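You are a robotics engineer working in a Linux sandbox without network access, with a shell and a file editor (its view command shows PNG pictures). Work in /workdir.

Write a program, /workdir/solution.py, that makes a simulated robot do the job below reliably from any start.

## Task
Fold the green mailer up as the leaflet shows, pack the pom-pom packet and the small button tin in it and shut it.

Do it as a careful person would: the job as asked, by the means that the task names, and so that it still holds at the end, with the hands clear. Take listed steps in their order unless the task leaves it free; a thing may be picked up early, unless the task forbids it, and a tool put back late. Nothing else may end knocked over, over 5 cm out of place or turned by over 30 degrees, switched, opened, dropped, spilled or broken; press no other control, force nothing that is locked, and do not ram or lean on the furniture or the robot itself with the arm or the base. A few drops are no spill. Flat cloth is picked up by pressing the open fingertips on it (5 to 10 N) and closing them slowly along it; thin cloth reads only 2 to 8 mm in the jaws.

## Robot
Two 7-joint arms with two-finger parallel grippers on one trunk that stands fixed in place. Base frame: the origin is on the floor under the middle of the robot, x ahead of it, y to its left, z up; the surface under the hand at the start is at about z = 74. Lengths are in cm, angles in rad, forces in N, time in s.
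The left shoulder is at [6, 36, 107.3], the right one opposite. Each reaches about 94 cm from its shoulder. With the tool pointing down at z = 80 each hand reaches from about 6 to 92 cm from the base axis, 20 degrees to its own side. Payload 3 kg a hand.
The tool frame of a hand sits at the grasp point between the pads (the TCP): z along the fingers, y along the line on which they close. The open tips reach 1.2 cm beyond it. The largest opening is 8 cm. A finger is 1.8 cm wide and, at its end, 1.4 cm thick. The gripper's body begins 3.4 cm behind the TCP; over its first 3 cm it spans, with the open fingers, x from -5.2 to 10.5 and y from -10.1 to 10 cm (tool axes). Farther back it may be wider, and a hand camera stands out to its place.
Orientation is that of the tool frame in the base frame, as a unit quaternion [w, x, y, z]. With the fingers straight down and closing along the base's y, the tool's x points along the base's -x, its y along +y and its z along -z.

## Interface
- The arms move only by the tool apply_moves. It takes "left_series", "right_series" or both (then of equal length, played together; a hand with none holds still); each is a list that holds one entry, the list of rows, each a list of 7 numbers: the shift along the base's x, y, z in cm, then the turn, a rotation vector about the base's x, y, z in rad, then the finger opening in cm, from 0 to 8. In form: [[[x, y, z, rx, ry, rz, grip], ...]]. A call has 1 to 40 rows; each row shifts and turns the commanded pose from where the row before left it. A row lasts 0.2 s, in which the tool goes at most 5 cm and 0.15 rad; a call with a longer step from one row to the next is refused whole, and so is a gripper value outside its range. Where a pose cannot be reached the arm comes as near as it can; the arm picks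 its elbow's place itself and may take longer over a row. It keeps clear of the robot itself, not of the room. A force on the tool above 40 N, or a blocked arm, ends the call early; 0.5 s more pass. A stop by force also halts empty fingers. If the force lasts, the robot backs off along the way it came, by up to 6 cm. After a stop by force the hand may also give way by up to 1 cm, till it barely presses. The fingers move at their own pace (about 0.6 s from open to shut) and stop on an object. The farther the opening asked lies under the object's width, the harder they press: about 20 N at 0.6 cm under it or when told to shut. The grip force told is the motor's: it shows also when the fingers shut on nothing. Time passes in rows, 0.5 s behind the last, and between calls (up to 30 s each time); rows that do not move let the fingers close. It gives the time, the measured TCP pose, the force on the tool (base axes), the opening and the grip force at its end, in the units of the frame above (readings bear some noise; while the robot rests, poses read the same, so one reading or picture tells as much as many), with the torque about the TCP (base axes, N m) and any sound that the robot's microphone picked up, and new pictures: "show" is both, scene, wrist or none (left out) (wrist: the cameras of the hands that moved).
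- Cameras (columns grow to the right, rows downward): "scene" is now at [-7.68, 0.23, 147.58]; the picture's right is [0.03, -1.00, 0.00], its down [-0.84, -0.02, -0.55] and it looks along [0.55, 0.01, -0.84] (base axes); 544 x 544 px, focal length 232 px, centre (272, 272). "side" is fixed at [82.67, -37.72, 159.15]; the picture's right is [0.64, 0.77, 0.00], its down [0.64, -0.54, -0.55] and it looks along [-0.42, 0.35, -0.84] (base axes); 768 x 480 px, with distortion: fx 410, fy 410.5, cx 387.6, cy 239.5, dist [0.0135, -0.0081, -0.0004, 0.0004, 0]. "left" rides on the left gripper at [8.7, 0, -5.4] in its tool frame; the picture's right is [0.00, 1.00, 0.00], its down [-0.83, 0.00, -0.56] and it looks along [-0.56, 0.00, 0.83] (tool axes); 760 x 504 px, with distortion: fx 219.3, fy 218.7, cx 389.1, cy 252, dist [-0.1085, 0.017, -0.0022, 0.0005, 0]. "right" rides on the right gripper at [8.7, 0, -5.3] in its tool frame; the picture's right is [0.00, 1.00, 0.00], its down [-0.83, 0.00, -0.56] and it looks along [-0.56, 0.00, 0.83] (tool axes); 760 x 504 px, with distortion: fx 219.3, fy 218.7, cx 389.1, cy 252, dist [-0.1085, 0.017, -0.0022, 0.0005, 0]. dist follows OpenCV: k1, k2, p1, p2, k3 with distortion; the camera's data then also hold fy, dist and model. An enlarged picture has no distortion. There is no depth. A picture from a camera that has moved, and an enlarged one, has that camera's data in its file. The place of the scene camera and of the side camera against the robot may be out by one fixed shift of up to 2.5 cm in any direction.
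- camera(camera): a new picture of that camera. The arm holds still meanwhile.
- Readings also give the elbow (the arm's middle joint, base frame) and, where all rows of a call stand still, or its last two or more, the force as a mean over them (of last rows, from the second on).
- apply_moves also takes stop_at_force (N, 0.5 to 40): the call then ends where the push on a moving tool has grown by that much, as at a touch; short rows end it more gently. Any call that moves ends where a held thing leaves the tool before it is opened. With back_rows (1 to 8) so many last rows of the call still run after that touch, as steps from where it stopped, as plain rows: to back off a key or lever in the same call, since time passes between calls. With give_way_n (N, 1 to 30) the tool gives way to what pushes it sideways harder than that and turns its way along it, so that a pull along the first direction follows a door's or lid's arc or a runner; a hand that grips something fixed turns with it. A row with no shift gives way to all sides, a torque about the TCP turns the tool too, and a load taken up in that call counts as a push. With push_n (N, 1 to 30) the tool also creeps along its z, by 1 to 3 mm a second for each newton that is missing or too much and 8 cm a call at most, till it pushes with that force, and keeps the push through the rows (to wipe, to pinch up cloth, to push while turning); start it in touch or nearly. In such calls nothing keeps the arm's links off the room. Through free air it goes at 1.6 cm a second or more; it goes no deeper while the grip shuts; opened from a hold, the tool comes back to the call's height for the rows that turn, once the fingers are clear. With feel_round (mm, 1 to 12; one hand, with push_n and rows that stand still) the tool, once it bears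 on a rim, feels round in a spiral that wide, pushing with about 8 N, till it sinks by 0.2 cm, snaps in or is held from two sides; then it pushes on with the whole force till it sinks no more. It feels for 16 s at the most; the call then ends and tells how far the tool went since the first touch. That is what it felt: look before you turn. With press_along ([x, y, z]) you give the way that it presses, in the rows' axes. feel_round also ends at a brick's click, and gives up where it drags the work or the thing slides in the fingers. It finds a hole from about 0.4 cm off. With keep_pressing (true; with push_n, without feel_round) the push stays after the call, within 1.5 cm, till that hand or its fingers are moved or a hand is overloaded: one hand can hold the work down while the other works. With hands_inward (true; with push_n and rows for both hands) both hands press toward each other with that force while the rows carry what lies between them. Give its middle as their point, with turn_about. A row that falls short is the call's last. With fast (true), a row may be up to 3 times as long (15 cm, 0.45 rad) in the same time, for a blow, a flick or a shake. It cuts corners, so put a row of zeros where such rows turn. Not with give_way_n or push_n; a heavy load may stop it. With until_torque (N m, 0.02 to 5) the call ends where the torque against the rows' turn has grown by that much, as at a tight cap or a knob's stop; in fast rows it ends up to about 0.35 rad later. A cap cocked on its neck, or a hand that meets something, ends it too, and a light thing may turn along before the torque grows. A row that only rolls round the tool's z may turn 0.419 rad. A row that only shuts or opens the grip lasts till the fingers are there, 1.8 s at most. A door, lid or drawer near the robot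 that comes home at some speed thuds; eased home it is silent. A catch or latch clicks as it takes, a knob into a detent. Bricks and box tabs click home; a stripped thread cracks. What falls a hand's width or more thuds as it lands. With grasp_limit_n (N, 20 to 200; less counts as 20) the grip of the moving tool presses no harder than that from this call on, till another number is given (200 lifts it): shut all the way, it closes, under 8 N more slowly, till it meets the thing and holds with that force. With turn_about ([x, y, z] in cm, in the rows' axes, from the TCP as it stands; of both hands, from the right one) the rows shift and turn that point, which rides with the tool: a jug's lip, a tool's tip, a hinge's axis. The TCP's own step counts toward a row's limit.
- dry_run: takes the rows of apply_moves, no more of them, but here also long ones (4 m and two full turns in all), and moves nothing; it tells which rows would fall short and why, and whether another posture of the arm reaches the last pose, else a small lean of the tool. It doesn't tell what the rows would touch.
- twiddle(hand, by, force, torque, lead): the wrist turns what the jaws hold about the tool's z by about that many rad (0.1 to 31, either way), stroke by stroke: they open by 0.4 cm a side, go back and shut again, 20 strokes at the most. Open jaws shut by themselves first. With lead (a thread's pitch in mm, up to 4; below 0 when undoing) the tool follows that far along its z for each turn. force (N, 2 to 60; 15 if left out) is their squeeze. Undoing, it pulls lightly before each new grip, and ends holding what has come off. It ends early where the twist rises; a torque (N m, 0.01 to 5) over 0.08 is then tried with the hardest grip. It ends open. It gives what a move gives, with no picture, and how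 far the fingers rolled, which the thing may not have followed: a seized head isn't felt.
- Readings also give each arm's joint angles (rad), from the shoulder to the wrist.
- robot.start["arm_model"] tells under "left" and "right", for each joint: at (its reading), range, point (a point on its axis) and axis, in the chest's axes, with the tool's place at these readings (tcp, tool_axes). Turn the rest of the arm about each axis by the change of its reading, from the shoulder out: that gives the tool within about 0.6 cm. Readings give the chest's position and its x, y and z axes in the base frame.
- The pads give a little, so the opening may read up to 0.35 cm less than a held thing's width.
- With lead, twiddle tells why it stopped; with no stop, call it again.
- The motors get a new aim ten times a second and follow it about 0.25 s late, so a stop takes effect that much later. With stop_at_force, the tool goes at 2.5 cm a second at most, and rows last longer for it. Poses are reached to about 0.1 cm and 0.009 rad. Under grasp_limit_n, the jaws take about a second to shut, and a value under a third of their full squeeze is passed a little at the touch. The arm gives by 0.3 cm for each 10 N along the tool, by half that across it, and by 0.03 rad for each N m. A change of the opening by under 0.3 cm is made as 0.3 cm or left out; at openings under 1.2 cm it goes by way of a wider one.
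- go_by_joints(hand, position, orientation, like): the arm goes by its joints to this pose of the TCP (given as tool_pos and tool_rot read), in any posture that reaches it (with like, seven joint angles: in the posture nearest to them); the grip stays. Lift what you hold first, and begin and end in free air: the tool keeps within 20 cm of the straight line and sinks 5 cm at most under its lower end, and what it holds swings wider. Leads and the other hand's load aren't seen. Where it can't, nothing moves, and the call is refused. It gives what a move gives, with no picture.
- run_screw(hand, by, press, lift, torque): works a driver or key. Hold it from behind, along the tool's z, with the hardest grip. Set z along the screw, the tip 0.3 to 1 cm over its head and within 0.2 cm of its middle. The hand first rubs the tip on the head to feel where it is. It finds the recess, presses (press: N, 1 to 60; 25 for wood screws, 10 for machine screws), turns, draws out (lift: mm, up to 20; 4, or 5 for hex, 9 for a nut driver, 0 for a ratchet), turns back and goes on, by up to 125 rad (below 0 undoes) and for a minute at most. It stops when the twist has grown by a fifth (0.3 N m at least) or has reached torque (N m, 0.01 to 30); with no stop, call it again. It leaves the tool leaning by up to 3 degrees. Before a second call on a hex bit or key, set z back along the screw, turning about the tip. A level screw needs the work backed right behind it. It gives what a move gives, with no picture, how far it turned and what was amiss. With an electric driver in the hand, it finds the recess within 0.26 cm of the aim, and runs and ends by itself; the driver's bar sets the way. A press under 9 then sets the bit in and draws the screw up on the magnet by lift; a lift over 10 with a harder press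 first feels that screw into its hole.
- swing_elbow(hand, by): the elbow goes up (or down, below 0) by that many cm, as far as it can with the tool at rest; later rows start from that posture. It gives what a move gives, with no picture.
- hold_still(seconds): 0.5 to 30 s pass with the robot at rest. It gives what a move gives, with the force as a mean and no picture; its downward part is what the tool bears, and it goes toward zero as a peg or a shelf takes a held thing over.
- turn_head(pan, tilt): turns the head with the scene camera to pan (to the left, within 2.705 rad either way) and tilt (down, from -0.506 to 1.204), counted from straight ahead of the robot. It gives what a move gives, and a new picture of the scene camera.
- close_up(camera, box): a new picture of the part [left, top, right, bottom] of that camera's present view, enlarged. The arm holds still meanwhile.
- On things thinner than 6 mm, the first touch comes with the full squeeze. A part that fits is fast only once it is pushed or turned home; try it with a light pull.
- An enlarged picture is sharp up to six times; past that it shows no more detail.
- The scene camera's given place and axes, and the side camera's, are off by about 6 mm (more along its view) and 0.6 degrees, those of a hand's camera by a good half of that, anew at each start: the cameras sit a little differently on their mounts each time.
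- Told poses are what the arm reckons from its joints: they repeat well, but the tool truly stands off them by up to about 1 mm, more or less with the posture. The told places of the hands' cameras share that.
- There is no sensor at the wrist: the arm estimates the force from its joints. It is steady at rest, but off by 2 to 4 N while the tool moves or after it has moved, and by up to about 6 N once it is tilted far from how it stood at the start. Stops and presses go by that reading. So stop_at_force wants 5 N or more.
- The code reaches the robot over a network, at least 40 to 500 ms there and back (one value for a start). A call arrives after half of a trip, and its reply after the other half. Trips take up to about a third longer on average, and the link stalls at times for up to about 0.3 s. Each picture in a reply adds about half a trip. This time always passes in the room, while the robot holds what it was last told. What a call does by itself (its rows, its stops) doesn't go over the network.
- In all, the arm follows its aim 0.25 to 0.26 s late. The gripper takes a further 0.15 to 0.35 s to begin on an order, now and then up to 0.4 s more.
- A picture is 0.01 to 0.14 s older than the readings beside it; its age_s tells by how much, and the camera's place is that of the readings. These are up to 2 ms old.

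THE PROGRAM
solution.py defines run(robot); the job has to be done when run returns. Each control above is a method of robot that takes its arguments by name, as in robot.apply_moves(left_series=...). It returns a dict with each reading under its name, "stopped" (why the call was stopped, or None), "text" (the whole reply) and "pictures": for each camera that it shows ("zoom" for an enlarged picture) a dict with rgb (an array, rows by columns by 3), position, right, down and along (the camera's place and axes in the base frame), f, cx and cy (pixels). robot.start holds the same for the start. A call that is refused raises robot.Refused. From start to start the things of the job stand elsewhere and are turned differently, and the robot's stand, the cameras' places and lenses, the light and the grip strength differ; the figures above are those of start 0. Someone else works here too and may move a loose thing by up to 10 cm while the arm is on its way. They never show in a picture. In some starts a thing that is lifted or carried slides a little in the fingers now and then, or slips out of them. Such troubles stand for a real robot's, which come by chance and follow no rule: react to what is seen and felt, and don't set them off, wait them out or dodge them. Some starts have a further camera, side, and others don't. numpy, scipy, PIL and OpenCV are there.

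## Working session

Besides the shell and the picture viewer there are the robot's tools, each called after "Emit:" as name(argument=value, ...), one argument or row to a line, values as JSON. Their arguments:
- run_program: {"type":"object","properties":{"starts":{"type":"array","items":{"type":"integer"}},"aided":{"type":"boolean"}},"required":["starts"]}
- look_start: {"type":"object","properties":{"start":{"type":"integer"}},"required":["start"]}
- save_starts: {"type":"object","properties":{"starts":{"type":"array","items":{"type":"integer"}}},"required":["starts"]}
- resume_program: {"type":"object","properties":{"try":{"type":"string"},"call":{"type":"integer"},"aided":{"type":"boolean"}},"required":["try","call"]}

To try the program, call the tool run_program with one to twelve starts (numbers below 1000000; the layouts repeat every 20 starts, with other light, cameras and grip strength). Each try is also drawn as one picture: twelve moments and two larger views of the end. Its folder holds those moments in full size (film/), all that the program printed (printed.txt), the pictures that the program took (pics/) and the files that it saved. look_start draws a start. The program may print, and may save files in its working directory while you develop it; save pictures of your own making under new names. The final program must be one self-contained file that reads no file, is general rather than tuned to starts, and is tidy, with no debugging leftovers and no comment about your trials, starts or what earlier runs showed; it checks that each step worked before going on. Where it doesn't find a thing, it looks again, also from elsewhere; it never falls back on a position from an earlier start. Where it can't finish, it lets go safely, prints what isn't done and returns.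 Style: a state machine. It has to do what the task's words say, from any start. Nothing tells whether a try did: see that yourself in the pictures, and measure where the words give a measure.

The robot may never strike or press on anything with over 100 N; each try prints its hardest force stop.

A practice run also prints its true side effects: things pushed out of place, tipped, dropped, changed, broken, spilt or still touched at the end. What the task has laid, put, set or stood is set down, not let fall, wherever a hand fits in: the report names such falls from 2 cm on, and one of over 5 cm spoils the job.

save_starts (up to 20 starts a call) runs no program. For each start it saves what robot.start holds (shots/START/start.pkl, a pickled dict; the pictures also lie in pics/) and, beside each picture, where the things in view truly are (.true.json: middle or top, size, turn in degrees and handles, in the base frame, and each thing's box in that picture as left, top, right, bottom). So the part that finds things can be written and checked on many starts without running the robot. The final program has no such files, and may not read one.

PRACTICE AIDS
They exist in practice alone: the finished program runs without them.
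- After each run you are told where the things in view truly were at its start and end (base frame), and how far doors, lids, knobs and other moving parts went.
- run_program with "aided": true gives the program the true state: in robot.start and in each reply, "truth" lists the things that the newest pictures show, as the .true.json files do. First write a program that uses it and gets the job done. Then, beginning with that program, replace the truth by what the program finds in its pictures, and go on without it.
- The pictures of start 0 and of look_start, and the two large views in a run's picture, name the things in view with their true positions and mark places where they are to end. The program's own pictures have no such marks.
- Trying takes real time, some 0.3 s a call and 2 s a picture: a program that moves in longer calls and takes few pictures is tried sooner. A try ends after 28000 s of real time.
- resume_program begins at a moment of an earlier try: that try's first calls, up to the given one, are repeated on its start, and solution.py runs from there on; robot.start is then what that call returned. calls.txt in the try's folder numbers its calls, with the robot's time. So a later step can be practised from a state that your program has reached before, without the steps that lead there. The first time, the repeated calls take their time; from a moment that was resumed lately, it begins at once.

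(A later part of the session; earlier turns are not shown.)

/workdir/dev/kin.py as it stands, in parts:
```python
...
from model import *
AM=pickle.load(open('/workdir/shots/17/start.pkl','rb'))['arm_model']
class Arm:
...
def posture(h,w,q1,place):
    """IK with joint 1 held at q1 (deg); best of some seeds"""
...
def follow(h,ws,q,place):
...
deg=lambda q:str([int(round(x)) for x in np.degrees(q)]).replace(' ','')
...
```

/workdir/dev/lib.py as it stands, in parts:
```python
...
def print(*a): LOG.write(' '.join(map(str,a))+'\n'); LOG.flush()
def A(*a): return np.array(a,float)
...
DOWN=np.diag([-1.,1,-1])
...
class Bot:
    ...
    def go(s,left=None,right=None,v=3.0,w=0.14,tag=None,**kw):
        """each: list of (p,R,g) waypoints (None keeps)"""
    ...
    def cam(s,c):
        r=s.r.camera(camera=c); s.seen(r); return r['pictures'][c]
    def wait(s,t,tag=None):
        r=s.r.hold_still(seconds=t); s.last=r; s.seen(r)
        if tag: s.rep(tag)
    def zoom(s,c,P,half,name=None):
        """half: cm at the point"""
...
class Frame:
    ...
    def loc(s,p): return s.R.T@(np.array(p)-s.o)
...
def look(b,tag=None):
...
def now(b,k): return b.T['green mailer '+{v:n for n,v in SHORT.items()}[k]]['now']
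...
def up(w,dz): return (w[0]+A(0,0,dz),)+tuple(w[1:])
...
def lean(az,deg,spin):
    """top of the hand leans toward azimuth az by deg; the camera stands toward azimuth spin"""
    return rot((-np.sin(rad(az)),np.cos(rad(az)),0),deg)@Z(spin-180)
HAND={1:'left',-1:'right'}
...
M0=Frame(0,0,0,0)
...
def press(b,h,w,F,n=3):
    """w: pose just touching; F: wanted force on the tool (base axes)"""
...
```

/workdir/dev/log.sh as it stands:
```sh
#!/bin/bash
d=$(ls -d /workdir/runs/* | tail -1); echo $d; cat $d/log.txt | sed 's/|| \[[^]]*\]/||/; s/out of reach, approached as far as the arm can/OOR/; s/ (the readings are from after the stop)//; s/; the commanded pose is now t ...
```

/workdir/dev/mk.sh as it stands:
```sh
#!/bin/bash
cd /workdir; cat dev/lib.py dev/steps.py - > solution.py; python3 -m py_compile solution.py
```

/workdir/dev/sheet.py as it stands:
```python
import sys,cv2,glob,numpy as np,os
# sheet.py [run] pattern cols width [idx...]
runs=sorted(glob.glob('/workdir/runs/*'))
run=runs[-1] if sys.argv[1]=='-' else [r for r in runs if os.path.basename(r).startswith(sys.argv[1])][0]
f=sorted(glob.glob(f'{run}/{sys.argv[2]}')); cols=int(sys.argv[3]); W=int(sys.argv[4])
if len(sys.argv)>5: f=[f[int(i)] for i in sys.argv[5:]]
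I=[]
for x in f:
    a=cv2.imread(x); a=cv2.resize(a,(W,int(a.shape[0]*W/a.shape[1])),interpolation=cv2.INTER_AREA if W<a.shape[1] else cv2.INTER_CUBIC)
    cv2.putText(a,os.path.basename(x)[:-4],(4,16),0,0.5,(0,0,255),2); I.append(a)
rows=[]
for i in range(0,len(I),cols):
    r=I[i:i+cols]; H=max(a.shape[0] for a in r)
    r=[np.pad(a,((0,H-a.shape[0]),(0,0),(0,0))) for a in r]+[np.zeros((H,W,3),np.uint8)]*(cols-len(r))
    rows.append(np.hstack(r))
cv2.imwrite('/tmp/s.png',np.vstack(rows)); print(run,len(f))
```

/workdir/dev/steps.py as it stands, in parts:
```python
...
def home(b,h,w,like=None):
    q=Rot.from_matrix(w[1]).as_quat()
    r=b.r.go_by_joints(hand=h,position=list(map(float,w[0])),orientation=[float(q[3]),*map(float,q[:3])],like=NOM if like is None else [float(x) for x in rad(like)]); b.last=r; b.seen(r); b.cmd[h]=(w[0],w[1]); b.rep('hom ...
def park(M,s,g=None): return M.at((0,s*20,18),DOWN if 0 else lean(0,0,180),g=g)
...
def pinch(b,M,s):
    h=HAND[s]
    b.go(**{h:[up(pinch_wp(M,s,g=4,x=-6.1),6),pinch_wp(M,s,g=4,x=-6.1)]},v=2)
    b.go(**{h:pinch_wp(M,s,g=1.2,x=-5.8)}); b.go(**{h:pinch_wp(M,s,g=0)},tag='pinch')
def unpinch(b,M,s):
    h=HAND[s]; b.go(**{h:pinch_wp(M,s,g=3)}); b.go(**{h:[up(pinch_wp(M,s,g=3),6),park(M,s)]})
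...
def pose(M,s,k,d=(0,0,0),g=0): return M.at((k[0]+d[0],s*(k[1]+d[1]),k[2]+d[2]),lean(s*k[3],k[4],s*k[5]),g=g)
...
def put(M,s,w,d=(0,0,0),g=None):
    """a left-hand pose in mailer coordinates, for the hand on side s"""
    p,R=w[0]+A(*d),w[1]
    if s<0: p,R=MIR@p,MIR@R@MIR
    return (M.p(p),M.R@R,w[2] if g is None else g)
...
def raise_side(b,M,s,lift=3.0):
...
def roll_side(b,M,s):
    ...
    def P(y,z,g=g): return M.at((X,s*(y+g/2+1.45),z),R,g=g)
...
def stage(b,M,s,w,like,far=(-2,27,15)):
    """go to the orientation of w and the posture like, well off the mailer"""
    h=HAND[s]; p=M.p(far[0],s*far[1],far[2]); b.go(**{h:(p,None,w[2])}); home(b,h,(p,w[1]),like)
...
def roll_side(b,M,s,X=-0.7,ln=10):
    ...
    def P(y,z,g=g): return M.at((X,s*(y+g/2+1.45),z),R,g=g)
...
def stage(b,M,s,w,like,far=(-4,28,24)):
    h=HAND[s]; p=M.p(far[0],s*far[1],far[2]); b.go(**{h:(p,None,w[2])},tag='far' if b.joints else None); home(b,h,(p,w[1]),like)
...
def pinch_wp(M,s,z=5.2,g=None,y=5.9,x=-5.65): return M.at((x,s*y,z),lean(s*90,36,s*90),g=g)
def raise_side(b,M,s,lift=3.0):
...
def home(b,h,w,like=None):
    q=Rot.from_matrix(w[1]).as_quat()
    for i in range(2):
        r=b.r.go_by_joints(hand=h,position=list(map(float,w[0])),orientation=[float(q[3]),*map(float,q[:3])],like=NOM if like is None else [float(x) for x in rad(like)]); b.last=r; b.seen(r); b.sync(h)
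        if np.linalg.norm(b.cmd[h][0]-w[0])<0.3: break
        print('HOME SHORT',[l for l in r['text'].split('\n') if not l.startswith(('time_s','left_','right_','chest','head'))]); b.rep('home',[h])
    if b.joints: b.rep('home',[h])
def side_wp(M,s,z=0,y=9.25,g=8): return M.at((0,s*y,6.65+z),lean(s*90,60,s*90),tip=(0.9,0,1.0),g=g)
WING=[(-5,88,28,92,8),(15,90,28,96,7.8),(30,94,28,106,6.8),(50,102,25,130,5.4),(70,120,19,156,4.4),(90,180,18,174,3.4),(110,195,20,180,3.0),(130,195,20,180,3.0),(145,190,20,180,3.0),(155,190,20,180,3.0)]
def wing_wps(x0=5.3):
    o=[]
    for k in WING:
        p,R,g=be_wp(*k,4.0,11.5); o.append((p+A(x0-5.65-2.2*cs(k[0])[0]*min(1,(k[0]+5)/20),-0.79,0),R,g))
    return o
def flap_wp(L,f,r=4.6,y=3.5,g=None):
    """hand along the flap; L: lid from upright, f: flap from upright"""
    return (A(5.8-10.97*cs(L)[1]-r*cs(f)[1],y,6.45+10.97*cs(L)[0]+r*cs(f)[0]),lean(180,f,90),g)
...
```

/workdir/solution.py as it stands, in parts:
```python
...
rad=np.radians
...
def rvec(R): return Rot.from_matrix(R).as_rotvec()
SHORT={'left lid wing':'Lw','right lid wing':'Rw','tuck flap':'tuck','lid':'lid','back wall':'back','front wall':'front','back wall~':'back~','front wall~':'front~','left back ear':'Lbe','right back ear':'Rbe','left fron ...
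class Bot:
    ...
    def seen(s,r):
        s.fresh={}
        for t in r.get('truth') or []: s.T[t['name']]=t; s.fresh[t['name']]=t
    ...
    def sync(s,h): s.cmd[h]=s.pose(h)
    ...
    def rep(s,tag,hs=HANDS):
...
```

```bash
cd /workdir; cat >> dev/steps.py <<'E'
def pack(b,M,s,name,width,xy,ln=12):
    h=HAND[s]; b.cam('scene'); t=b.T[name]; yaw=(t['yaw']+90)%180-90 if s>0 else 0
    I=Frame(t['centre'][0],t['centre'][1],yaw); R=lean(180,ln,180); g=width+2
    at=lambda F,x,y,z,g: F.at((x,y,z),R,tip=(0,0,1.0),g=g)
    b.go(**{h:(I.p(0,0,16),None,g)}); home(b,h,at(I,0,0,12,g)); b.go(**{h:[at(I,0,0,4,g)]}); b.go(**{h:at(I,0,0,1.1,g)},v=1)
    b.go(**{h:at(I,0,0,1.1,0)},grasp_limit_n=20,tag='grip'); b.go(**{h:at(I,0,0,12,0)},tag='up',show='wrist')
    b.go(**{h:[at(M,-4,s*14,14,0),at(M,xy[0]-1,xy[1],11,0),at(M,*xy,7,0)]},tag='over',show='scene'); print(b.T[name])
    b.go(**{h:at(M,*xy,3.2,0)},v=1,tag='3.2')
    b.go(**{h:at(M,*xy,1.5,0)},v=0.2,stop_at_force=6,tag='touch',show='scene'); print(M.loc(b.pose(h)[0]),b.T[name])
    p,Rh=b.pose(h); b.go(**{h:(p+A(0,0,0.15),Rh,width+0.7)},tag='open'); b.wait(0.5); b.go(**{h:[(p+A(-1,0,9),Rh),M.at((-3,s*20,18),DOWN)]},grasp_limit_n=200); look(b,'packed'); print(b.T[name])
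E
dev/mk.sh <<'E'
def run(robot):
    b=Bot(robot); b.joints=True; b.watch=['lid','back','Lw','Rw','tuck']; M=look(b,'start')
    pack(b,M,1,'pom-pom packet',4.8,(-0.6,2.9)); M=look(b)
    pack(b,M,-1,'small button tin',5.3,(-1.2,-3.2))
    b.zoom('scene',M.p(0,0,5),16)
E
```

```text
(no output)
```

Emit:
resume_program(
  try="041_start15",
  call=329,
  aided=true,
)

```text
start 15: the program ran to its end; ended at 817 s after 33 calls; force stops 5, the hardest at 47 N; side effects: kit mailer flap is still touched; kit buttons was dropped, not set down; small button tin was let fall 14 cm into its place; picture: runs/042_start15/film.png
truly, at the start (base frame, cm): green mailer middle [48.0, -5.0, 74.1], turned -71.0 degrees; pom-pom packet middle [48.7, 37.9, 74.9], turned 66.0 degrees; green mailer inside top [48.4, -4.8, 74.3], turned -71.0 degrees; small button tin middle [53.1, -38.1, 74.9], turned -72.0 degrees; green mailer left lid wing middle [61.1, 10.7, 74.1], turned to 0.0 degrees (shut 90.0, open 0.0); end board middle [55.5, 50.3, 79.1], turned -90.0 degrees; green mailer right inner wall middle [54.4, -23.3, 74.1], turned to 0.0 degrees (shut 90.0, open 0.0); green mailer left back ear middle [52.5, 8.7, 74.1], turned to 0.0 degrees (shut 90.0, open 0.0); green mailer right wall top middle [53.3, -20.1, 74.1], turned to 0.0 degrees (shut 90.0, open 0.0); green mailer right outer wall middle [52.1, -16.8, 74.1], turned to -0.0 degrees (shut 90.0, open 0.0); green mailer right front ear middle [43.6, -18.7, 74.1], turned to -0.0 degrees (shut 90.0, open 0.0); green mailer left inner wall middle [41.7, 13.4, 74.1], turned to 0.0 degrees (shut 90.0, open 0.0); green mailer left wall top middle [42.8, 10.1, 74.1], turned to 0.0 degrees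 (shut 90.0, open 0.0); green mailer right back ear middle [60.0, -13.0, 74.1], turned to 0.0 degrees (shut 90.0, open 0.0); green mailer left outer wall middle [43.9, 6.8, 74.1], turned to -0.0 degrees (shut 90.0, open 0.0); green mailer tuck flap middle [72.3, 3.5, 74.1], turned to -0.0 degrees (shut 90.0, open 0.0)
truly, at the end (base frame, cm): green mailer middle [52.3, 33.6, 77.2], turned -99.0 degrees; pom-pom packet middle [49.2, 36.9, 74.9], turned 67.0 degrees; green mailer inside top [52.7, 33.5, 77.3], turned -99.0 degrees; small button tin middle [45.6, 12.6, 74.9], turned -77.0 degrees; green mailer tuck flap middle [56.3, 26.7, 96.1], turned to 0.4 degrees (shut 90.0, open 0.0); green mailer lid middle [57.3, 29.1, 88.2], turned to 7.0 degrees (shut 90.0, open 0.0); green mailer left lid wing middle [58.9, 39.0, 91.6], turned to -1.2 degrees (shut 90.0, open 0.0); green mailer front wall middle [46.6, 33.5, 80.3], turned to 90.1 degrees (shut 90.0, open 0.0); green mailer left front ear middle [50.5, 42.0, 83.1], turned to 80.8 degrees (shut 90.0, open 0.0); green mailer left back ear middle [56.8, 40.6, 82.9], turned to 90.4 degrees (shut 90.0, open 0.0); green mailer back wall middle [57.9, 31.8, 80.1], turned to 88.0 degrees (shut 90.0, open 0.0); green mailer right wall top middle [50.7, 23.2, 80.4], turned to 81.5 degrees (shut 90.0, open 0.0); green mailer right lid wing middle [55.7, 19.2, 85.0], turned to -0.3 degrees (shut 90.0, open 0.0); green mailer right inner wall middle [50.9, 24.5, 77.6], turned to 97.8 degrees (shut 90.0, open 0.0); green mailer right outer wall middle [50.8, 23.9, 77.3], turned to 89.6 degrees (shut 90.0, open 0.0); green mailer right front ear middle [47.7, 24.7, 77.3], turned to 89.5 degrees (shut 90.0, open 0.0)
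truly, parts that move: green mailer left lid wing turns from 90 (shut) to 0 (open) degrees: 0 at the start, -1.3 to 0 on the way, -1.2 at the end; green mailer right inner wall turns from 90 (shut) to 0 (open) degrees: 0 at the start, 0 to 98.4 on the way, 97.8 at the end; green mailer left back ear turns from 90 (shut) to 0 (open) degrees: 0 at the start, 0 to 139.8 on the way, 90.4 at the end; green mailer right wall top turns from 90 (shut) to 0 (open) degrees: 0 at the start, 0 to 81.5 on the way, 81.5 at the end; green mailer right outer wall turns from 90 (shut) to 0 (open) degrees: -0 at the start, -0 to 89.6 on the way, 89.6 at the end; green mailer right front ear turns from 90 (shut) to 0 (open) degrees: -0 at the start, -0 to 89.5 on the way, 89.5 at the end; green mailer left inner wall turns from 90 (shut) to 0 (open) degrees: 0 at the start, 0 to 2.1 on the way, 1.1 at the end; green mailer left wall top turns from 90 (shut) to 0 (open) degrees: 0 at the start, -0.1 to 2.2 on the way, 1 at the end
```

```bash
cd /workdir; dev/log.sh; python3 dev/sheet.py - '*zoom.png' 1 700 -1
```

```text
/workdir/runs/042_start15
<start> [51.2 11.7] -9.7 || -100 6 lid=9 back=89
[home] t=758 |l F=1,0,-1 lq=[26,2,-29,153,-27,21,89] || -46 10 lid=8 back=89
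  STOP None stopped in row 3 (left hand): the force on the tool passed its limit at 40 N
  STOP None stopped in row 4 (left hand): the force on the tool passed its limit at 47 N
  STOP grip stopped in row 2 (left hand): the force on the tool passed its limit at 42 N
[grip] t=763 |l F=2,2,5 g=6.98/0N lq=[28,15,-29,151,-20,13,85] || -44 7 lid=8 back=88
[up] t=764 |l F=0,-0,-1 g=3.98/0N lq=[30,2,-33,153,-26,21,88] || -45 1 lid=8 back=88
[over] t=768 |l F=-0,-0,-1 lq=[41,18,-13,144,6,6,13] || -117 2 lid=8 back=88
{'name': 'pom-pom packet', 'centre': [49.2, 36.9, 74.9], 'size': [8.5, 4.8, 1.9], 'yaw': 67.0, 'tilt': 0, 'foot_top_z': [74.0, 75.9]}
[3.2] t=770 |l ERR=[-0.01  0.07  1.3 ] 0d F=-8,7,34 lq=[38,23,-10,143,7,2,11] || -117 2 lid=8 back=88
  STOP touch stopped in row 3 (left hand): the force on the tool passed its limit at 45 N
[touch] t=771 |l F=-1,-1,2 lq=[38,23,-10,143,7,2,11] || -117 3 lid=8 back=88
[-0.69  3.02  5.48] {'name': 'pom-pom packet', 'centre': [49.2, 36.9, 74.9], 'size': [8.5, 4.8, 1.9], 'yaw': 67.0, 'tilt': 0, 'foot_top_z': [74.0, 75.9]}
[open] t=773 |l F=1,0,0 lq=[37,22,-9,143,7,2,11] || -123 2 lid=8 back=88
<packed> [51.1  26.74] -5.6 || -96 12 lid=8 back=88
{'name': 'pom-pom packet', 'centre': [49.2, 36.9, 74.9], 'size': [8.5, 4.8, 1.9], 'yaw': 67.0, 'tilt': 0, 'foot_top_z': [74.0, 75.9]}
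[home] t=783 |r F=-0,-1,0 rq=[16,6,-16,150,11,10,-11] || -95 12 lid=8 back=88
[grip] t=787 |r F=-1,1,0 g=5.26/18N rq=[-1,27,4,145,26,-5,-25] || -95 12 lid=8 back=88
[up] t=789 |r F=-0,0,-0 g=5.26/18N rq=[18,6,-18,150,11,10,-11] || -95 12 lid=8 back=88
  NOTE over right hand OOR: row 19 (row 19: the arm would meet the other arm; short by 0.7 cm and 0.0 rad)
[over] t=793 |r F=-0,0,0 g=5.26/18N rq=[62,29,-9,109,-9,35,66] || -99 18 lid=7 back=88
{'name': 'small button tin', 'centre': [46.4, 15.3, 87.3], 'size': [5.3, 5.3, 1.9], 'yaw': -76.0, 'tilt': 0, 'foot_top_z': [86.3, 88.3]}
  NOTE 3.2 right hand OOR: row 1 (row 1: the arm would meet the other arm; short by 1.0 cm and 0.0 rad)
[3.2] t=794 |r F=-0,1,0 g=5.26/18N rq=[62,29,-9,109,-9,35,66] || -99 18 lid=7 back=88
[touch] t=811 |r ERR=[-3.24 -8.35 11.83] 0d F=0,0,0 g=5.26/18N rq=[62,29,-9,109,-9,35,66] || -99 18 lid=7 back=88
[ -3.87 -11.81  14.31] {'name': 'small button tin', 'centre': [46.4, 15.3, 87.2], 'size': [5.3, 5.3, 1.9], 'yaw': -76.0, 'tilt': 0, 'foot_top_z': [86.2, 88.2]}
  NOTE open heard: thud
[open] t=813 |r ERR=[-3.26 -8.38 11.87] 0d F=-1,0,1 rq=[62,4,-11,125,-12,44,64] || -99 18 lid=7 back=88
<packed> [52.31 33.75] -8.9 || -99 18 lid=7 back=88
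{'name': 'small button tin', 'centre': [45.6, 12.6, 74.9], 'size': [5.3, 5.3, 1.9], 'yaw': -77.0, 'tilt': 0, 'foot_top_z': [74.0, 75.9]}Traceback (most recent call last):
  File "/workdir/dev/sheet.py", line 6, in <module>
    if len(sys.argv)>5: f=[f[int(i)] for i in sys.argv[5:]]
                           ~^^^^^^^^
IndexError: list index out of range
```

```bash
cd /workdir; cat > /tmp/t.py <<'E'
from kin import *
exec(open('/workdir/dev/steps.py').read())
print(AM['left']['at'],AM['left']['range'])
for place in ((51.5,0),(45,0),(38,0)):
  w=pinch_wp(M0,1,g=4)
  for far in ((-7,22,20),(-5,20,16),(-3,20,18)):
    for q1 in (-30,-15,0,15):
        q=posture('left',(A(*far),w[1]),q1,place)
        if q is None: print(place,far,q1,None); continue
        Q,m=follow('left',[(A(*far),w[1]),up(w,6),w],q,place); print(place,far,deg(q),deg(Q[-1]),m)
E
dev/py /tmp/t.py; grep -n "home\|HOME" runs/04[01]*/log.txt | cut -c1-200
```

```text
[0.18535, 0.27471, 0.06388, 1.96035, -0.02234, 0.9074, 0.26023] [[-2.86234, 2.86234], [-1.72788, 1.72788], [-2.86234, 2.86234], [0.10472, 3.03687], [-2.86234, 2.86234], [-0.57596, 3.12414], [-3.64774, 2.07694]]
(51.5, 0) (-7, 22, 20) [-30,-13,40,153,63,51,-128] [-16,32,50,138,72,8,-135] (20, 4, 0.0)
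(51.5, 0) (-7, 22, 20) [-15,-11,25,154,60,48,-127] [-3,27,37,137,81,16,-139] (20, 4, 0.0)
(51.5, 0) (-7, 22, 20) [0,-10,11,154,58,46,-125] [12,23,22,137,86,22,-141] (19, 4, 0.0)
(51.5, 0) (-7, 22, 20) [15,-10,-4,154,55,44,-123] [26,22,7,137,89,27,-141] (19, 4, 0.0)
(51.5, 0) (-5, 20, 16) [-30,0,44,150,63,40,-130] [-16,32,50,138,72,8,-135] (24, 4, 0.0)
(51.5, 0) (-5, 20, 16) [-15,0,29,150,63,40,-130] [-4,27,38,137,80,15,-139] (24, 4, 0.0)
(51.5, 0) (-5, 20, 16) [0,0,14,150,63,40,-130] [10,24,24,137,85,21,-141] (24, 4, 0.0)
(51.5, 0) (-5, 20, 16) [15,0,-1,150,63,40,-130] [24,22,10,137,89,26,-141] (24, 4, 0.0)
(51.5, 0) (-3, 20, 18) [-30,-1,43,147,59,42,-126] [-15,32,50,138,72,8,-135] (27, 4, 0.0)
(51.5, 0) (-3, 20, 18) [-15,-1,28,147,59,42,-126] [-3,27,37,137,80,15,-139] (27, 4, 0.0)
(51.5, 0) (-3, 20, 18) [0,-1,13,147,59,42,-126] [10,24,23,137,85,21,-141] (27, 4, 0.0)
(51.5, 0) (-3, 20, 18) [15,-1,-2,147,59,42,-125] [25,22,9,137,89,26,-141] (27, 4, 0.0)
(45, 0) (-7, 22, 20) [-30,-29,43,164,71,59,-131] [-18,31,57,143,97,5,-156] (10, 4, 0.0)
(45, 0) (-7, 22, 20) [-15,-24,28,164,66,52,-128] [-3,23,41,144,99,15,-153] (9, 4, 0.0)
(45, 0) (-7, 22, 20) [0,-22,13,165,61,47,-125] [13,19,25,144,100,21,-151] (8, 4, 0.0)
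(45, 0) (-7, 22, 20) [15,-22,-2,166,56,42,-122] [30,17,9,145,101,26,-149] (8, 4, 0.0)
(45, 0) (-5, 20, 16) [-30,-14,47,160,74,46,-135] [-15,29,54,143,97,7,-155] (14, 4, 0.0)
(45, 0) (-5, 20, 16) [-15,-11,32,160,71,43,-133] [-3,23,41,144,99,15,-153] (13, 4, 0.0)
(45, 0) (-5, 20, 16) [0,-10,17,160,69,40,-132] [12,19,27,144,100,20,-151] (13, 4, 0.0)
(45, 0) (-5, 20, 16) [15,-9,2,161,67,38,-131] [26,17,13,145,101,25,-149] (13, 4, 0.0)
(45, 0) (-3, 20, 18) [-30,-14,45,157,70,48,-131] [-14,28,53,143,97,8,-155] (17, 4, 0.0)
(45, 0) (-3, 20, 18) [-15,-12,31,157,67,45,-129] [-2,22,40,144,99,15,-152] (16, 4, 0.0)
(45, 0) (-3, 20, 18) [0,-10,16,158,65,42,-128] [12,19,26,144,100,20,-151] (16, 4, 0.0)
(45, 0) (-3, 20, 18) [15,-10,1,158,62,40,-127] [27,17,12,145,101,25,-149] (16, 4, 0.0)
(38, 0) (-7, 22, 20) -30 None
(38, 0) (-7, 22, 20) -15 None
(38, 0) (-7, 22, 20) 0 None
(38, 0) (-7, 22, 20) 15 None
(38, 0) (-5, 20, 16) [-30,-34,54,171,85,60,-135] [-65,-29,115,156,117,49,-142] (2, 4, 0.0)
(38, 0) (-5, 20, 16) [-15,-26,39,172,80,50,-134] [-5,20,49,150,119,14,-168] (2, 4, 0.0)
(38, 0) (-5, 20, 16) [0,-23,23,172,76,43,-133] [11,15,34,151,117,20,-162] (2, 4, 0.0)
(38, 0) (-5, 20, 16) [15,-21,8,172,73,38,-131] [27,13,18,152,116,23,-159] (1, 4, 0.0)
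(38, 0) (-3, 20, 18) [-30,-34,51,168,80,61,-132] [-66,-27,116,155,117,48,-143] (5, 4, 0.0)
(38, 0) (-3, 20, 18) [-15,-27,36,169,75,51,-130] [-3,19,48,150,119,15,-167] (5, 4, 0.0)
(38, 0) (-3, 20, 18) [0,-24,20,169,70,45,-128] [13,15,32,151,117,20,-162] (4, 4, 0.0)
(38, 0) (-3, 20, 18) [15,-22,5,170,66,39,-126] [30,13,16,152,116,24,-158] (4, 4, 0.0)
runs/041_start15/log.txt:3:[home] t=679 |r ERR=[-0.68  3.04 -3.93] 26d F=0,-2,-1 rq=[-79,52,84,148,-27,41,-84] || [51.6, 0.2, 74.1] -90 0 back~=88 Lbe=90 Lo=0 Lt=-0 Rt=81 Li=0 Ri=98
```

```bash
cd /workdir; cat >> dev/steps.py <<'E'
def arm_fk(m,q):
    R=np.eye(3); t=np.zeros(3); P=[];X=[]
    for pt,ax,d in zip(np.array(m['point']),np.array(m['axis']),np.array(q)-m['at']):
        P.append(R@pt+t); X.append(R@ax); r=Rot.from_rotvec(ax*d).as_matrix(); t=t+R@(pt-r@pt); R=R@r
    p=R@np.array(m['tcp'])+t; P=np.array(P); X=np.array(X)
    return p,R@np.array(m['tool_axes']).T,np.r_[np.cross(X,p-P).T,X.T*30]
def solve(b,h,w,like):
    m=b.r.start['arm_model'][h] if 'arm_model' in b.r.start else ARMM[h]; C=np.array(b.last['chest axes']).T; lim=np.array(m['range'])
    p=C.T@(w[0]-np.array(b.last['chest position'])); R=C.T@w[1]; q=rad(np.array(like,float))
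    for i in range(120):
        p0,R0,J=arm_fk(m,q); e=np.r_[p-p0,rvec(R@R0.T)*30]; n=np.linalg.norm(e)
        if n<0.02: break
        J=J*np.r_[0.0 if i<60 else 1,np.ones(6)]; q=np.clip(q+J.T@np.linalg.solve(J@J.T+np.eye(6),e*min(1,6/n)),lim[:,0]+0.05,lim[:,1]-0.05)
    return q,n
def home(b,h,w,like=None):
    q=Rot.from_matrix(w[1]).as_quat(); j,e=solve(b,h,w,[0,10,15,140,20,30,10] if like is None else like)
    for i in range(2):
        r=b.r.go_by_joints(hand=h,position=list(map(float,w[0])),orientation=[float(q[3]),*map(float,q[:3])],like=list(map(float,j))); b.last=r; b.seen(r); b.sync(h)
        if np.linalg.norm(b.cmd[h][0]-w[0])<0.3: break
        print('HOME SHORT',[l for l in r['text'].split('\n') if not l.startswith(('time_s','left_','right_','chest','head'))]); b.rep('home',[h])
    d=np.degrees(np.abs(j-b.last[h+'_joint angles']).max())
    if d>8 or e>0.1: print('  home wanted',np.degrees(j).round(),round(e,2)); b.rep('home',[h])
def pinch2(b,M,s):
    stage(b,M,s,pinch_wp(M,s,g=4),[-15,-1,28,147,59,42,-126],far=(-3,22,19)); pinch(b,M,s)
E
python3 - <<'E'
import pickle
am=pickle.load(open('/workdir/shots/15/start.pkl','rb'))['arm_model']
open('/workdir/dev/steps.py','a').write('ARMM='+repr(am)+'\n')
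E
sed -n '/^def run/,$p' runs/041_start15/solution.py; sed -n '/^def run/,$p' runs/040_start15/solution.py; grep -n "" runs/040_start15/calls.txt | sed -n '283,290p'
```

```text
def run(robot):
    b=Bot(robot); b.watch='back back~ front lid Lo Lt Li Rt Ri Lbe'.split(); M=look(b,'start'); b.grip['left']=0; b.go(left=(None,None,3)); p,R=b.cmd['left']; b.go(left=[(p+A(0,2,7),R),park(M,1)])
    b.joints=True; M=look(b); pinch2(b,M,-1); b.joints=False; raise_side(b,M,1,2.2); M=look(b); roll_side(b,M,1); unpinch(b,M,-1); M=look(b,'end'); b.zoom('scene',M.p(0,0,6),16)
def run(robot):
    b=Bot(robot); b.watch='back back~ front lid Ro Rt Ri Rbe Rw'.split(); M=look(b,'start'); pinch2(b,M,1); nudge(b,M,-1); raise_side(b,M,-1); M=look(b); roll_side(b,M,-1)
283:283 661.7 s apply_moves
284:284 663.2 s apply_moves
285:285 664.7 s apply_moves
286:286 666.3 s apply_moves
287:287 666.5 s camera
```

```bash
cd /workdir; dev/mk.sh <<'E'
def run(robot):
    b=Bot(robot); b.watch='back back~ front lid Lo Lt Li Rt Ri Lbe'.split(); M=look(b,'start'); b.grip['left']=0; b.go(left=(None,None,3)); p,R=b.cmd['left']; b.go(left=[(p+A(0,2,7),R),park(M,1)])
    b.joints=True; M=look(b); pinch2(b,M,-1); b.joints=False; raise_side(b,M,1,2.2); M=look(b); roll_side(b,M,1); unpinch(b,M,-1); M=look(b,'end')
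    b.watch=['lid','back','Lw','Rw','tuck']; b.joints=True
    pack(b,M,1,'pom-pom packet',4.8,(-0.6,2.9)); M=look(b)
    pack(b,M,-1,'small button tin',5.3,(-1.2,-3.2))
    b.zoom('scene',M.p(0,0,5),16)
E
```

```text
(no output)
```

Emit:
resume_program(
  try="040_start15",
  call=287,
  aided=true,
)

```text
start 15: the program ran to its end; ended at 802 s after 72 calls; force stops 0; side effects: none; picture: runs/043_start15/film.png
truly, at the start (base frame, cm): green mailer middle [48.0, -5.0, 74.1], turned -71.0 degrees; pom-pom packet middle [48.7, 37.9, 74.9], turned 66.0 degrees; green mailer inside top [48.4, -4.8, 74.3], turned -71.0 degrees; small button tin middle [53.1, -38.1, 74.9], turned -72.0 degrees; green mailer left lid wing middle [61.1, 10.7, 74.1], turned to 0.0 degrees (shut 90.0, open 0.0); end board middle [55.5, 50.3, 79.1], turned -90.0 degrees; green mailer right inner wall middle [54.4, -23.3, 74.1], turned to 0.0 degrees (shut 90.0, open 0.0); green mailer left back ear middle [52.5, 8.7, 74.1], turned to 0.0 degrees (shut 90.0, open 0.0); green mailer right wall top middle [53.3, -20.1, 74.1], turned to 0.0 degrees (shut 90.0, open 0.0); green mailer right outer wall middle [52.1, -16.8, 74.1], turned to -0.0 degrees (shut 90.0, open 0.0); green mailer right front ear middle [43.6, -18.7, 74.1], turned to -0.0 degrees (shut 90.0, open 0.0); green mailer left inner wall middle [41.7, 13.4, 74.1], turned to 0.0 degrees (shut 90.0, open 0.0); green mailer left wall top middle [42.8, 10.1, 74.1], turned to 0.0 degrees (shut 90.0, open 0.0); green mailer right back ear middle [60.0, -13.0, 74.1], turned to 0.0 degrees (shut 90.0, open 0.0); green mailer left outer wall middle [43.9, 6.8, 74.1], turned to -0.0 degrees (shut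 90.0, open 0.0); green mailer tuck flap middle [72.3, 3.5, 74.1], turned to -0.0 degrees (shut 90.0, open 0.0)
truly, at the end (base frame, cm): green mailer middle [51.6, -0.1, 74.1], turned -90.0 degrees; pom-pom packet middle [51.1, 2.9, 75.2], turned 0.0 degrees; green mailer inside top [52.0, -0.1, 74.3], turned -90.0 degrees; small button tin middle [50.5, -3.0, 75.2], turned -72.0 degrees; green mailer right lid wing middle [56.6, -10.6, 85.9], turned to 1.0 degrees (shut 90.0, open 0.0); green mailer left lid wing middle [56.7, 10.4, 85.9], turned to -1.4 degrees (shut 90.0, open 0.0); green mailer right wall top middle [51.6, -9.1, 80.5], turned to 81.1 degrees (shut 90.0, open 0.0); green mailer left wall top middle [51.6, 9.0, 80.5], turned to 80.8 degrees (shut 90.0, open 0.0); green mailer right outer wall middle [51.6, -9.4, 77.3], turned to 89.6 degrees (shut 90.0, open 0.0); green mailer left outer wall middle [51.6, 9.3, 77.3], turned to 89.6 degrees (shut 90.0, open 0.0); green mailer right inner wall middle [51.6, -8.7, 77.5], turned to 98.1 degrees (shut 90.0, open 0.0); green mailer left inner wall middle [51.6, 8.6, 77.5], turned to 98.5 degrees (shut 90.0, open 0.0); green mailer left back ear middle [54.8, 8.9, 77.2], turned to 89.5 degrees (shut 90.0, open 0.0); green mailer tuck flap middle [55.6, -0.1, 94.1], turned to 1.2 degrees (shut 90.0, open 0.0); green mailer lid middle [56.7, -0.1, 85.9], turned to 7.6 degrees (shut 90.0, open 0.0); green mailer front wall middle [46.0, -0.1, 77.3], turned to 89.9 degrees (shut 90.0, open 0.0)
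truly, parts that move: green mailer left lid wing turns from 90 (shut) to 0 (open) degrees: 0 at the start, -1.5 to 0 on the way, -1.4 at the end; green mailer right inner wall turns from 90 (shut) to 0 (open) degrees: 0 at the start, 0 to 98.4 on the way, 98.1 at the end; green mailer left back ear turns from 90 (shut) to 0 (open) degrees: 0 at the start, 0 to 90.4 on the way, 89.5 at the end; green mailer right wall top turns from 90 (shut) to 0 (open) degrees: 0 at the start, 0 to 81.1 on the way, 81.1 at the end; green mailer right outer wall turns from 90 (shut) to 0 (open) degrees: -0 at the start, -0 to 89.6 on the way, 89.6 at the end; green mailer right front ear turns from 90 (shut) to 0 (open) degrees: -0 at the start, -0 to -0 on the way, -0 at the end; green mailer left inner wall turns from 90 (shut) to 0 (open) degrees: 0 at the start, 0 to 107.3 on the way, 98.5 at the end; green mailer left wall top turns from 90 (shut) to 0 (open) degrees: 0 at the start, -0.1 to 99.6 on the way, 80.8 at the end
```

```bash
cd /workdir; dev/log.sh; python3 dev/sheet.py - '*zoom.png' 1 700 -1
```

```text
/workdir/runs/043_start15
<start> [51.63  0.25] -0.4 || -90 0 lid=10 back=88 front=90 Lbe=90 Lo=0 Lt=-0 Rt=81 Li=0 Ri=98
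[far] t=674 |r F=-0,1,0 rq=[-11,-4,30,146,3,36,15] || -90 0 lid=10 back~=88 Lbe=90 Lo=0 Lt=-0 Rt=81 Li=0 Ri=98
[pinch] t=684 |r F=0,0,-2 g=0.27/31N rq=[0,26,35,136,81,16,-139] || -90 0 lid=10 back=88 front=90 Lbe=90 Rt=81 Li=0 Ri=98
[lifted] t=693 |l F=1,-1,0 |r F=-1,-0,-2 g=0.27/31N || -90 0 lid=10 back=88 front=90 Lbe=90 Lo=0 Lt=-0 Rt=81 Li=0 Ri=98
[held] t=709 |l F=1,2,-1 |r F=2,-2,3 g=0.27/31N || -91 0 lid=7 front=90 back~=88 Lbe=90 Lo=85 Lt=6 Rt=81 Li=5 Ri=98
<raised> [51.72  0.2 ] -0.4 || -90 0 lid=7 back=88 front=90 Lo=45 Lt=1 Rt=81 Li=1 Ri=98
[roll90] t=726 |l F=-3,1,2 || -91 0 lid=7 back=88 front=90 Lbe=90 Lo=90 Lt=77 Rt=81 Li=10 Ri=98
  STOP None stopped in row 3 (left hand): the held thing left the tool
[g1.8] t=738 |l ERR=[ 0.08 -0.22  0.32] 1d F=1,0,5 g=2.03/11N || -91 0 back=88 front=90 Lbe=90 Lo=89 Lt=95 Rt=81 Li=66 Ri=98
[g1.4] t=740 |l ERR=[ 0.04 -0.23  0.33] 1d F=-0,-2,6 g=1.83/18N || -91 0 back=88 front=90 Lbe=90 Lo=89 Lt=87 Rt=81 Li=78 Ri=98
[g0] t=742 |l ERR=[ 0.04 -0.25  0.4 ] 1d F=1,-3,6 g=1.29/25N || -91 0 back=88 front=90 Lbe=90 Lo=90 Lt=71 Rt=81 Li=102 Ri=98
[wait] t=744 |l ERR=[ 0.05 -0.1   0.34] 0d F=1,1,6 g=0.9/31N |r F=2,-1,-1 g=0.27/31N || -91 0 back=88 front=90 Lbe=90 Lo=90 Lt=73 Rt=81 Li=107 Ri=98
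<side done> [51.68  0.16] -0.6 || -91 0 lid=8 back=88 front=90 Lo=90 Lt=80 Rt=81 Li=100 Ri=98
<end> [51.67  0.17] -0.3 || -90 0 lid=8 back~=88 Lbe=90 Lo=90 Lt=80 Rt=81 Li=99 Ri=98
  home wanted [  0.   2.  -3. 153. -29.  22.  91.] 0.0
[home] t=760 |l F=1,1,0 lq=[-14,1,12,153,-30,22,91] || -90 0 lid=8 back=88
[grip] t=764 |l F=0,0,0 g=4.68/17N lq=[-4,23,-2,145,-61,10,119] || -90 0 lid=8 back=88
[up] t=766 |l F=1,-1,-1 g=4.68/17N lq=[-12,1,9,153,-30,22,91] || -90 0 lid=8 back=88
[over] t=770 |l F=-0,0,0 g=4.68/18N lq=[15,26,18,129,-43,20,71] || -90 0 lid=8 back=88
{'name': 'pom-pom packet', 'centre': [51.1, 3.0, 80.8], 'size': [8.5, 4.8, 1.9], 'yaw': 0.0, 'tilt': 0, 'foot_top_z': [79.8, 81.8]}
[3.2] t=771 |l F=-1,-0,0 g=4.68/17N lq=[19,31,13,126,-48,17,75] || -90 0 lid=8 back=88
  STOP touch stopped in row 6 (left hand): the force on the tool changed by as much as was asked; the commanded pose now lies on the row's line, as far along as the tool got
[touch] t=773 |l F=0,-0,2 g=4.68/17N lq=[19,32,12,126,-48,17,76] || -90 0 lid=8 back=89
[-0.8   2.86  3.62] {'name': 'pom-pom packet', 'centre': [51.1, 3.0, 76.5], 'size': [8.5, 4.8, 1.9], 'yaw': 0.0, 'tilt': 0, 'foot_top_z': [75.6, 77.5]}
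[open] t=774 |l F=0,0,0 lq=[19,32,13,126,-48,17,76] || -91 0 lid=8 back=89
<packed> [51.67  0.17] -0.3 || -91 0 lid=8
{'name': 'pom-pom packet', 'centre': [51.1, 3.0, 75.2], 'size': [8.5, 4.8, 1.9], 'yaw': 0.0, 'tilt': 0, 'foot_top_z': [74.3, 76.2]}
[grip] t=787 |r F=-0,1,1 g=5.26/17N rq=[-3,26,2,146,6,-5,-8] || -91 0 lid=8 back=89
[up] t=788 |r F=-0,-0,1 g=5.26/18N rq=[1,6,-3,151,3,10,-5] || -91 0 lid=8 back=89
[over] t=792 |r F=-1,0,-0 g=5.26/18N rq=[32,23,2,131,-28,17,62] || -91 0 lid=8 back=89
{'name': 'small button tin', 'centre': [50.4, -3.0, 80.9], 'size': [5.3, 5.3, 1.9], 'yaw': -72.0, 'tilt': 0, 'foot_top_z': [80.0, 81.9]}
[3.2] t=794 |r F=-0,0,1 g=5.26/18N rq=[34,29,0,129,-31,13,65] || -91 0 lid=8 back=89
  STOP touch stopped in row 6 (right hand): the force on the tool changed by as much as was asked; the commanded pose now lies on the row's line, as far along as the tool got
[touch] t=796 |r F=-1,0,2 g=5.26/18N rq=[35,30,0,129,-32,12,66] || -90 0 lid=8 back=89
[-1.35 -3.16  3.61] {'name': 'small button tin', 'centre': [50.5, -3.0, 76.5], 'size': [5.3, 5.3, 1.9], 'yaw': -72.0, 'tilt': 0, 'foot_top_z': [75.6, 77.5]}
[open] t=797 |r F=-0,1,0 rq=[34,30,0,129,-31,12,65] || -90 0 lid=8 back=89
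<packed> [51.61 -0.07] 0.0 || -90 0 lid=8
{'name': 'small button tin', 'centre': [50.5, -3.0, 75.2], 'size': [5.3, 5.3, 1.9], 'yaw': -72.0, 'tilt': 0, 'foot_top_z': [74.3, 76.2]}Traceback (most recent call last):
  File "/workdir/dev/sheet.py", line 6, in <module>
    if len(sys.argv)>5: f=[f[int(i)] for i in sys.argv[5:]]
                           ~^^^^^^^^
IndexError: list index out of range
```

```bash
cd /workdir; cat dev/sheet.py
cat >> dev/steps.py <<'E'
def side_hold(b,M,s,F=18):
    h=HAND[s]; w=side_wp(M,s); stage(b,M,s,w,[0,20,17,135,85,55,-150],far=(-2,26,18)); b.go(**{h:[(w[0]+M.R@A(0,s*5,4),w[1]),up(w,2)]}); press(b,h,w,A(0,0,F)); b.rep('side hold',[h])
def side_off(b,M,s):
    h=HAND[s]; p,R=b.pose(h); b.go(**{h:(p+A(0,0,0.8),R)},v=0.4); b.go(**{h:[(p+M.R@A(0,s*6,4),R),(M.p(-2,s*26,18),R)]})
def wing(b,M,s):
    h=HAND[s]; K=wing_wps(); P=lambda w,d=(0,0,0),g=None: put(M,s,w,d,g)
    stage(b,M,s,P(K[0]),[-10,18,33,135,41,26,-104]); b.go(**{h:[P(K[0],(2.5,8,3)),P(K[0],(2.5,0,0))]},tag='at',show='scene')
    for i,k in enumerate(K): b.go(**{h:P(k)},v=0.5,w=0.08,tag=f'w{WING[i][0]}',show='scene')
    b.wait(5,'held'); b.go(**{h:[P(k) for k in K[-2:4:-1]]},v=1.2,tag='back',show='scene'); b.go(**{h:[P(K[5],g=4.5),P(K[5],(-3,1,8),g=4.5),P(K[5],(-5,14,9),g=4.5)]}); look(b,'wing done')
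E
tail -2 runs/043_start15/calls.txt
dev/mk.sh <<'E'
def run(robot):
    b=Bot(robot); b.watch=['lid','back','Lw','Rw','tuck']; M=look(b,'start')
    pinch2(b,M,-1); wing(b,M,1); b.zoom('scene',M.p(0,0,8),16)
E
```

```text
import sys,cv2,glob,numpy as np,os
# sheet.py [run] pattern cols width [idx...]
runs=sorted(glob.glob('/workdir/runs/*'))
run=runs[-1] if sys.argv[1]=='-' else [r for r in runs if os.path.basename(r).startswith(sys.argv[1])][0]
f=sorted(glob.glob(f'{run}/{sys.argv[2]}')); cols=int(sys.argv[3]); W=int(sys.argv[4])
if len(sys.argv)>5: f=[f[int(i)] for i in sys.argv[5:]]
I=[]
for x in f:
    a=cv2.imread(x); a=cv2.resize(a,(W,int(a.shape[0]*W/a.shape[1])),interpolation=cv2.INTER_AREA if W<a.shape[1] else cv2.INTER_CUBIC)
    cv2.putText(a,os.path.basename(x)[:-4],(4,16),0,0.5,(0,0,255),2); I.append(a)
rows=[]
for i in range(0,len(I),cols):
    r=I[i:i+cols]; H=max(a.shape[0] for a in r)
    r=[np.pad(a,((0,H-a.shape[0]),(0,0),(0,0))) for a in r]+[np.zeros((H,W,3),np.uint8)]*(cols-len(r))
    rows.append(np.hstack(r))
cv2.imwrite('/tmp/s.png',np.vstack(rows)); print(run,len(f))
358 801.4 s camera
359 801.7 s close_up
```

Emit:
resume_program(
  try="043_start15",
  call=359,
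  aided=true,
)

```text
start 15: the program ran to its end; ended at 849 s after 25 calls; force stops 0; side effects: kit mailer front is still touched; picture: runs/044_start15/film.png
truly, at the start (base frame, cm): green mailer middle [48.0, -5.0, 74.1], turned -71.0 degrees; pom-pom packet middle [48.7, 37.9, 74.9], turned 66.0 degrees; green mailer inside top [48.4, -4.8, 74.3], turned -71.0 degrees; small button tin middle [53.1, -38.1, 74.9], turned -72.0 degrees; green mailer left lid wing middle [61.1, 10.7, 74.1], turned to 0.0 degrees (shut 90.0, open 0.0); end board middle [55.5, 50.3, 79.1], turned -90.0 degrees; green mailer right inner wall middle [54.4, -23.3, 74.1], turned to 0.0 degrees (shut 90.0, open 0.0); green mailer left back ear middle [52.5, 8.7, 74.1], turned to 0.0 degrees (shut 90.0, open 0.0); green mailer right wall top middle [53.3, -20.1, 74.1], turned to 0.0 degrees (shut 90.0, open 0.0); green mailer right outer wall middle [52.1, -16.8, 74.1], turned to -0.0 degrees (shut 90.0, open 0.0); green mailer right front ear middle [43.6, -18.7, 74.1], turned to -0.0 degrees (shut 90.0, open 0.0); green mailer left inner wall middle [41.7, 13.4, 74.1], turned to 0.0 degrees (shut 90.0, open 0.0); green mailer left wall top middle [42.8, 10.1, 74.1], turned to 0.0 degrees (shut 90.0, open 0.0); green mailer right back ear middle [60.0, -13.0, 74.1], turned to 0.0 degrees (shut 90.0, open 0.0); green mailer left outer wall middle [43.9, 6.8, 74.1], turned to -0.0 degrees (shut 90.0, open 0.0); green mailer tuck flap middle [72.3, 3.5, 74.1], turned to -0.0 degrees (shut 90.0, open 0.0)
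truly, at the end (base frame, cm): green mailer middle [51.5, -0.1, 74.2], turned -90.0 degrees; pom-pom packet middle [50.9, 2.8, 75.3], turned 0.0 degrees; green mailer inside top [51.9, -0.1, 74.3], turned -90.0 degrees; small button tin middle [50.5, -3.0, 75.3], turned -71.0 degrees; green mailer right wall top middle [51.5, -9.1, 80.5], turned to 81.2 degrees (shut 90.0, open 0.0); green mailer right inner wall middle [51.5, -8.7, 77.5], turned to 98.1 degrees (shut 90.0, open 0.0); green mailer right outer wall middle [51.5, -9.4, 77.3], turned to 89.6 degrees (shut 90.0, open 0.0); green mailer front wall middle [45.9, -0.1, 77.3], turned to 90.1 degrees (shut 90.0, open 0.0); green mailer back wall middle [57.2, -0.1, 77.3], turned to 89.2 degrees (shut 90.0, open 0.0); green mailer right lid wing middle [57.4, -10.6, 86.0], turned to -1.3 degrees (shut 90.0, open 0.0); green mailer lid middle [57.3, -0.1, 85.9], turned to -0.1 degrees (shut 90.0, open 0.0); green mailer left front ear middle [48.3, 8.9, 77.2], turned to 89.5 degrees (shut 90.0, open 0.0); green mailer left inner wall middle [51.5, 8.5, 77.5], turned to 98.2 degrees (shut 90.0, open 0.0); green mailer left wall top middle [51.5, 8.9, 80.5], turned to 81.0 degrees (shut 90.0, open 0.0); green mailer left outer wall middle [51.5, 9.3, 77.3], turned to 89.6 degrees (shut 90.0, open 0.0); green mailer left lid wing middle [55.0, 8.0, 86.0], turned to 92.0 degrees (shut 90.0, open 0.0)
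truly, parts that move: green mailer left lid wing turns from 90 (shut) to 0 (open) degrees: 0 at the start, -1.5 to 156.8 on the way, 92 at the end; green mailer right inner wall turns from 90 (shut) to 0 (open) degrees: 0 at the start, 0 to 98.4 on the way, 98.1 at the end; green mailer left back ear turns from 90 (shut) to 0 (open) degrees: 0 at the start, 0 to 90.4 on the way, 89.5 at the end; green mailer right wall top turns from 90 (shut) to 0 (open) degrees: 0 at the start, 0 to 81.2 on the way, 81.2 at the end; green mailer right outer wall turns from 90 (shut) to 0 (open) degrees: -0 at the start, -0 to 89.6 on the way, 89.6 at the end; green mailer right front ear turns from 90 (shut) to 0 (open) degrees: -0 at the start, -0 to -0 on the way, -0 at the end; green mailer left inner wall turns from 90 (shut) to 0 (open) degrees: 0 at the start, 0 to 107.3 on the way, 98.2 at the end; green mailer left wall top turns from 90 (shut) to 0 (open) degrees: 0 at the start, -0.1 to 99.6 on the way, 81 at the end
```

```bash
cd /workdir; dev/log.sh; python3 dev/sheet.py - 'pics/*zoom.png' 1 600 -1
```

```text
/workdir/runs/044_start15
<start> [51.6  -0.07] 0.0 || -90 0 lid=8
  home wanted [ -15.   -3.   24.  147.   57.   45. -126.] 0.0
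[home] t=808 |r F=-0,-1,-0 || -90 0 lid=8
[pinch] t=813 |r F=0,-1,-0 g=0.27/31N || -90 0 lid=8 back=89
[at] t=821 |l F=-1,1,-0 || -90 0 lid=8
[w-5] t=822 |l F=2,-0,-0 || -90 0 lid=8
[w15] t=824 |l F=5,1,-1 g=8.0/1N || -88 1 Lw=20 Rw=-4 lid=11
[w30] t=826 |l F=2,2,-2 || -88 1 Lw=32 Rw=-4 lid=11
[w50] t=828 |l F=1,3,-0 || -89 1 Lw=49 Rw=-4 lid=10
[w70] t=830 |l F=-0,4,-1 || -90 0 Lw=69 lid=8
[w90] t=832 |l F=-1,2,1 || -91 0 Lw=87 lid=6
[w110] t=833 |l F=-2,3,1 || -91 0 Lw=108 lid=4
[w130] t=835 |l F=-2,3,-0 || -91 0 Lw=131 lid=1 back=88
[w145] t=836 |l F=-2,5,-1 || -91 0 Lw=146 lid=-3 back=87
[w155] t=837 |l F=-2,2,-1 || -91 0 Lw=156 lid=-5 back=87
[held] t=843 |l F=-2,2,-1 |r F=2,-1,-1 g=0.27/30N || -91 0 Lw=157 lid=-6 back=87
[back] t=845 |l F=0,1,-1 || -90 0 Lw=92 lid=-0
<wing done> [51.52 -0.1 ] 0.0 || -90 0 Lw=92 lid=-0 back=89
/workdir/runs/044_start15 1
```

```bash
cd /workdir; cat >> dev/steps.py <<'E'
FLAP=[(0,0),(-12,15),(-25,30),(-35,45),(-45,60)]
def flap(b,M,s):
    h=HAND[s]; P=lambda w,d=(0,0,0),g=None: put(M,s,w,d,g); L0=now(b,'lid')+90-now(b,'back'); w=flap_wp(L0,L0,g=4)
    stage(b,M,s,P(w),[-10,24,46,112,-21,53,-44],far=(-2,24,28)); b.go(**{h:[P(w,(0,0,6)),P(w)]},v=2); b.go(**{h:P(w,g=1.2)}); b.go(**{h:P(w,g=0)},tag='pinched',show='scene')
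    for L,f in FLAP[1:]: b.go(**{h:P(flap_wp(L,f))},v=0.5,w=0.08,tag=f'f{L},{f}',show='scene')
    b.wait(5,'held'); b.zoom('scene',M.p(3,0,12),16)
    b.go(**{h:[P(flap_wp(L,f)) for L,f in ((-30,45),(-20,40))]},v=0.7,tag='back',show='scene'); w=flap_wp(-20,40,g=4); b.go(**{h:P(w)}); b.go(**{h:P(flap_wp(-20,40,r=10,g=4))}); look(b,'flap done')
E
tail -1 runs/044_start15/calls.txt
dev/mk.sh <<'E'
def run(robot):
    b=Bot(robot); b.watch=['lid','back','Lw','Rw','tuck']; M=look(b,'start'); b.grip['right']=0
    unpinch(b,M,-1); side_hold(b,M,1); M=look(b); b.zoom('scene',M.p(0,0,8),20); wing(b,M,-1); flap(b,M,-1); b.zoom('scene',M.p(0,0,8),16)
E
```

```text
384 848.8 s close_up
```

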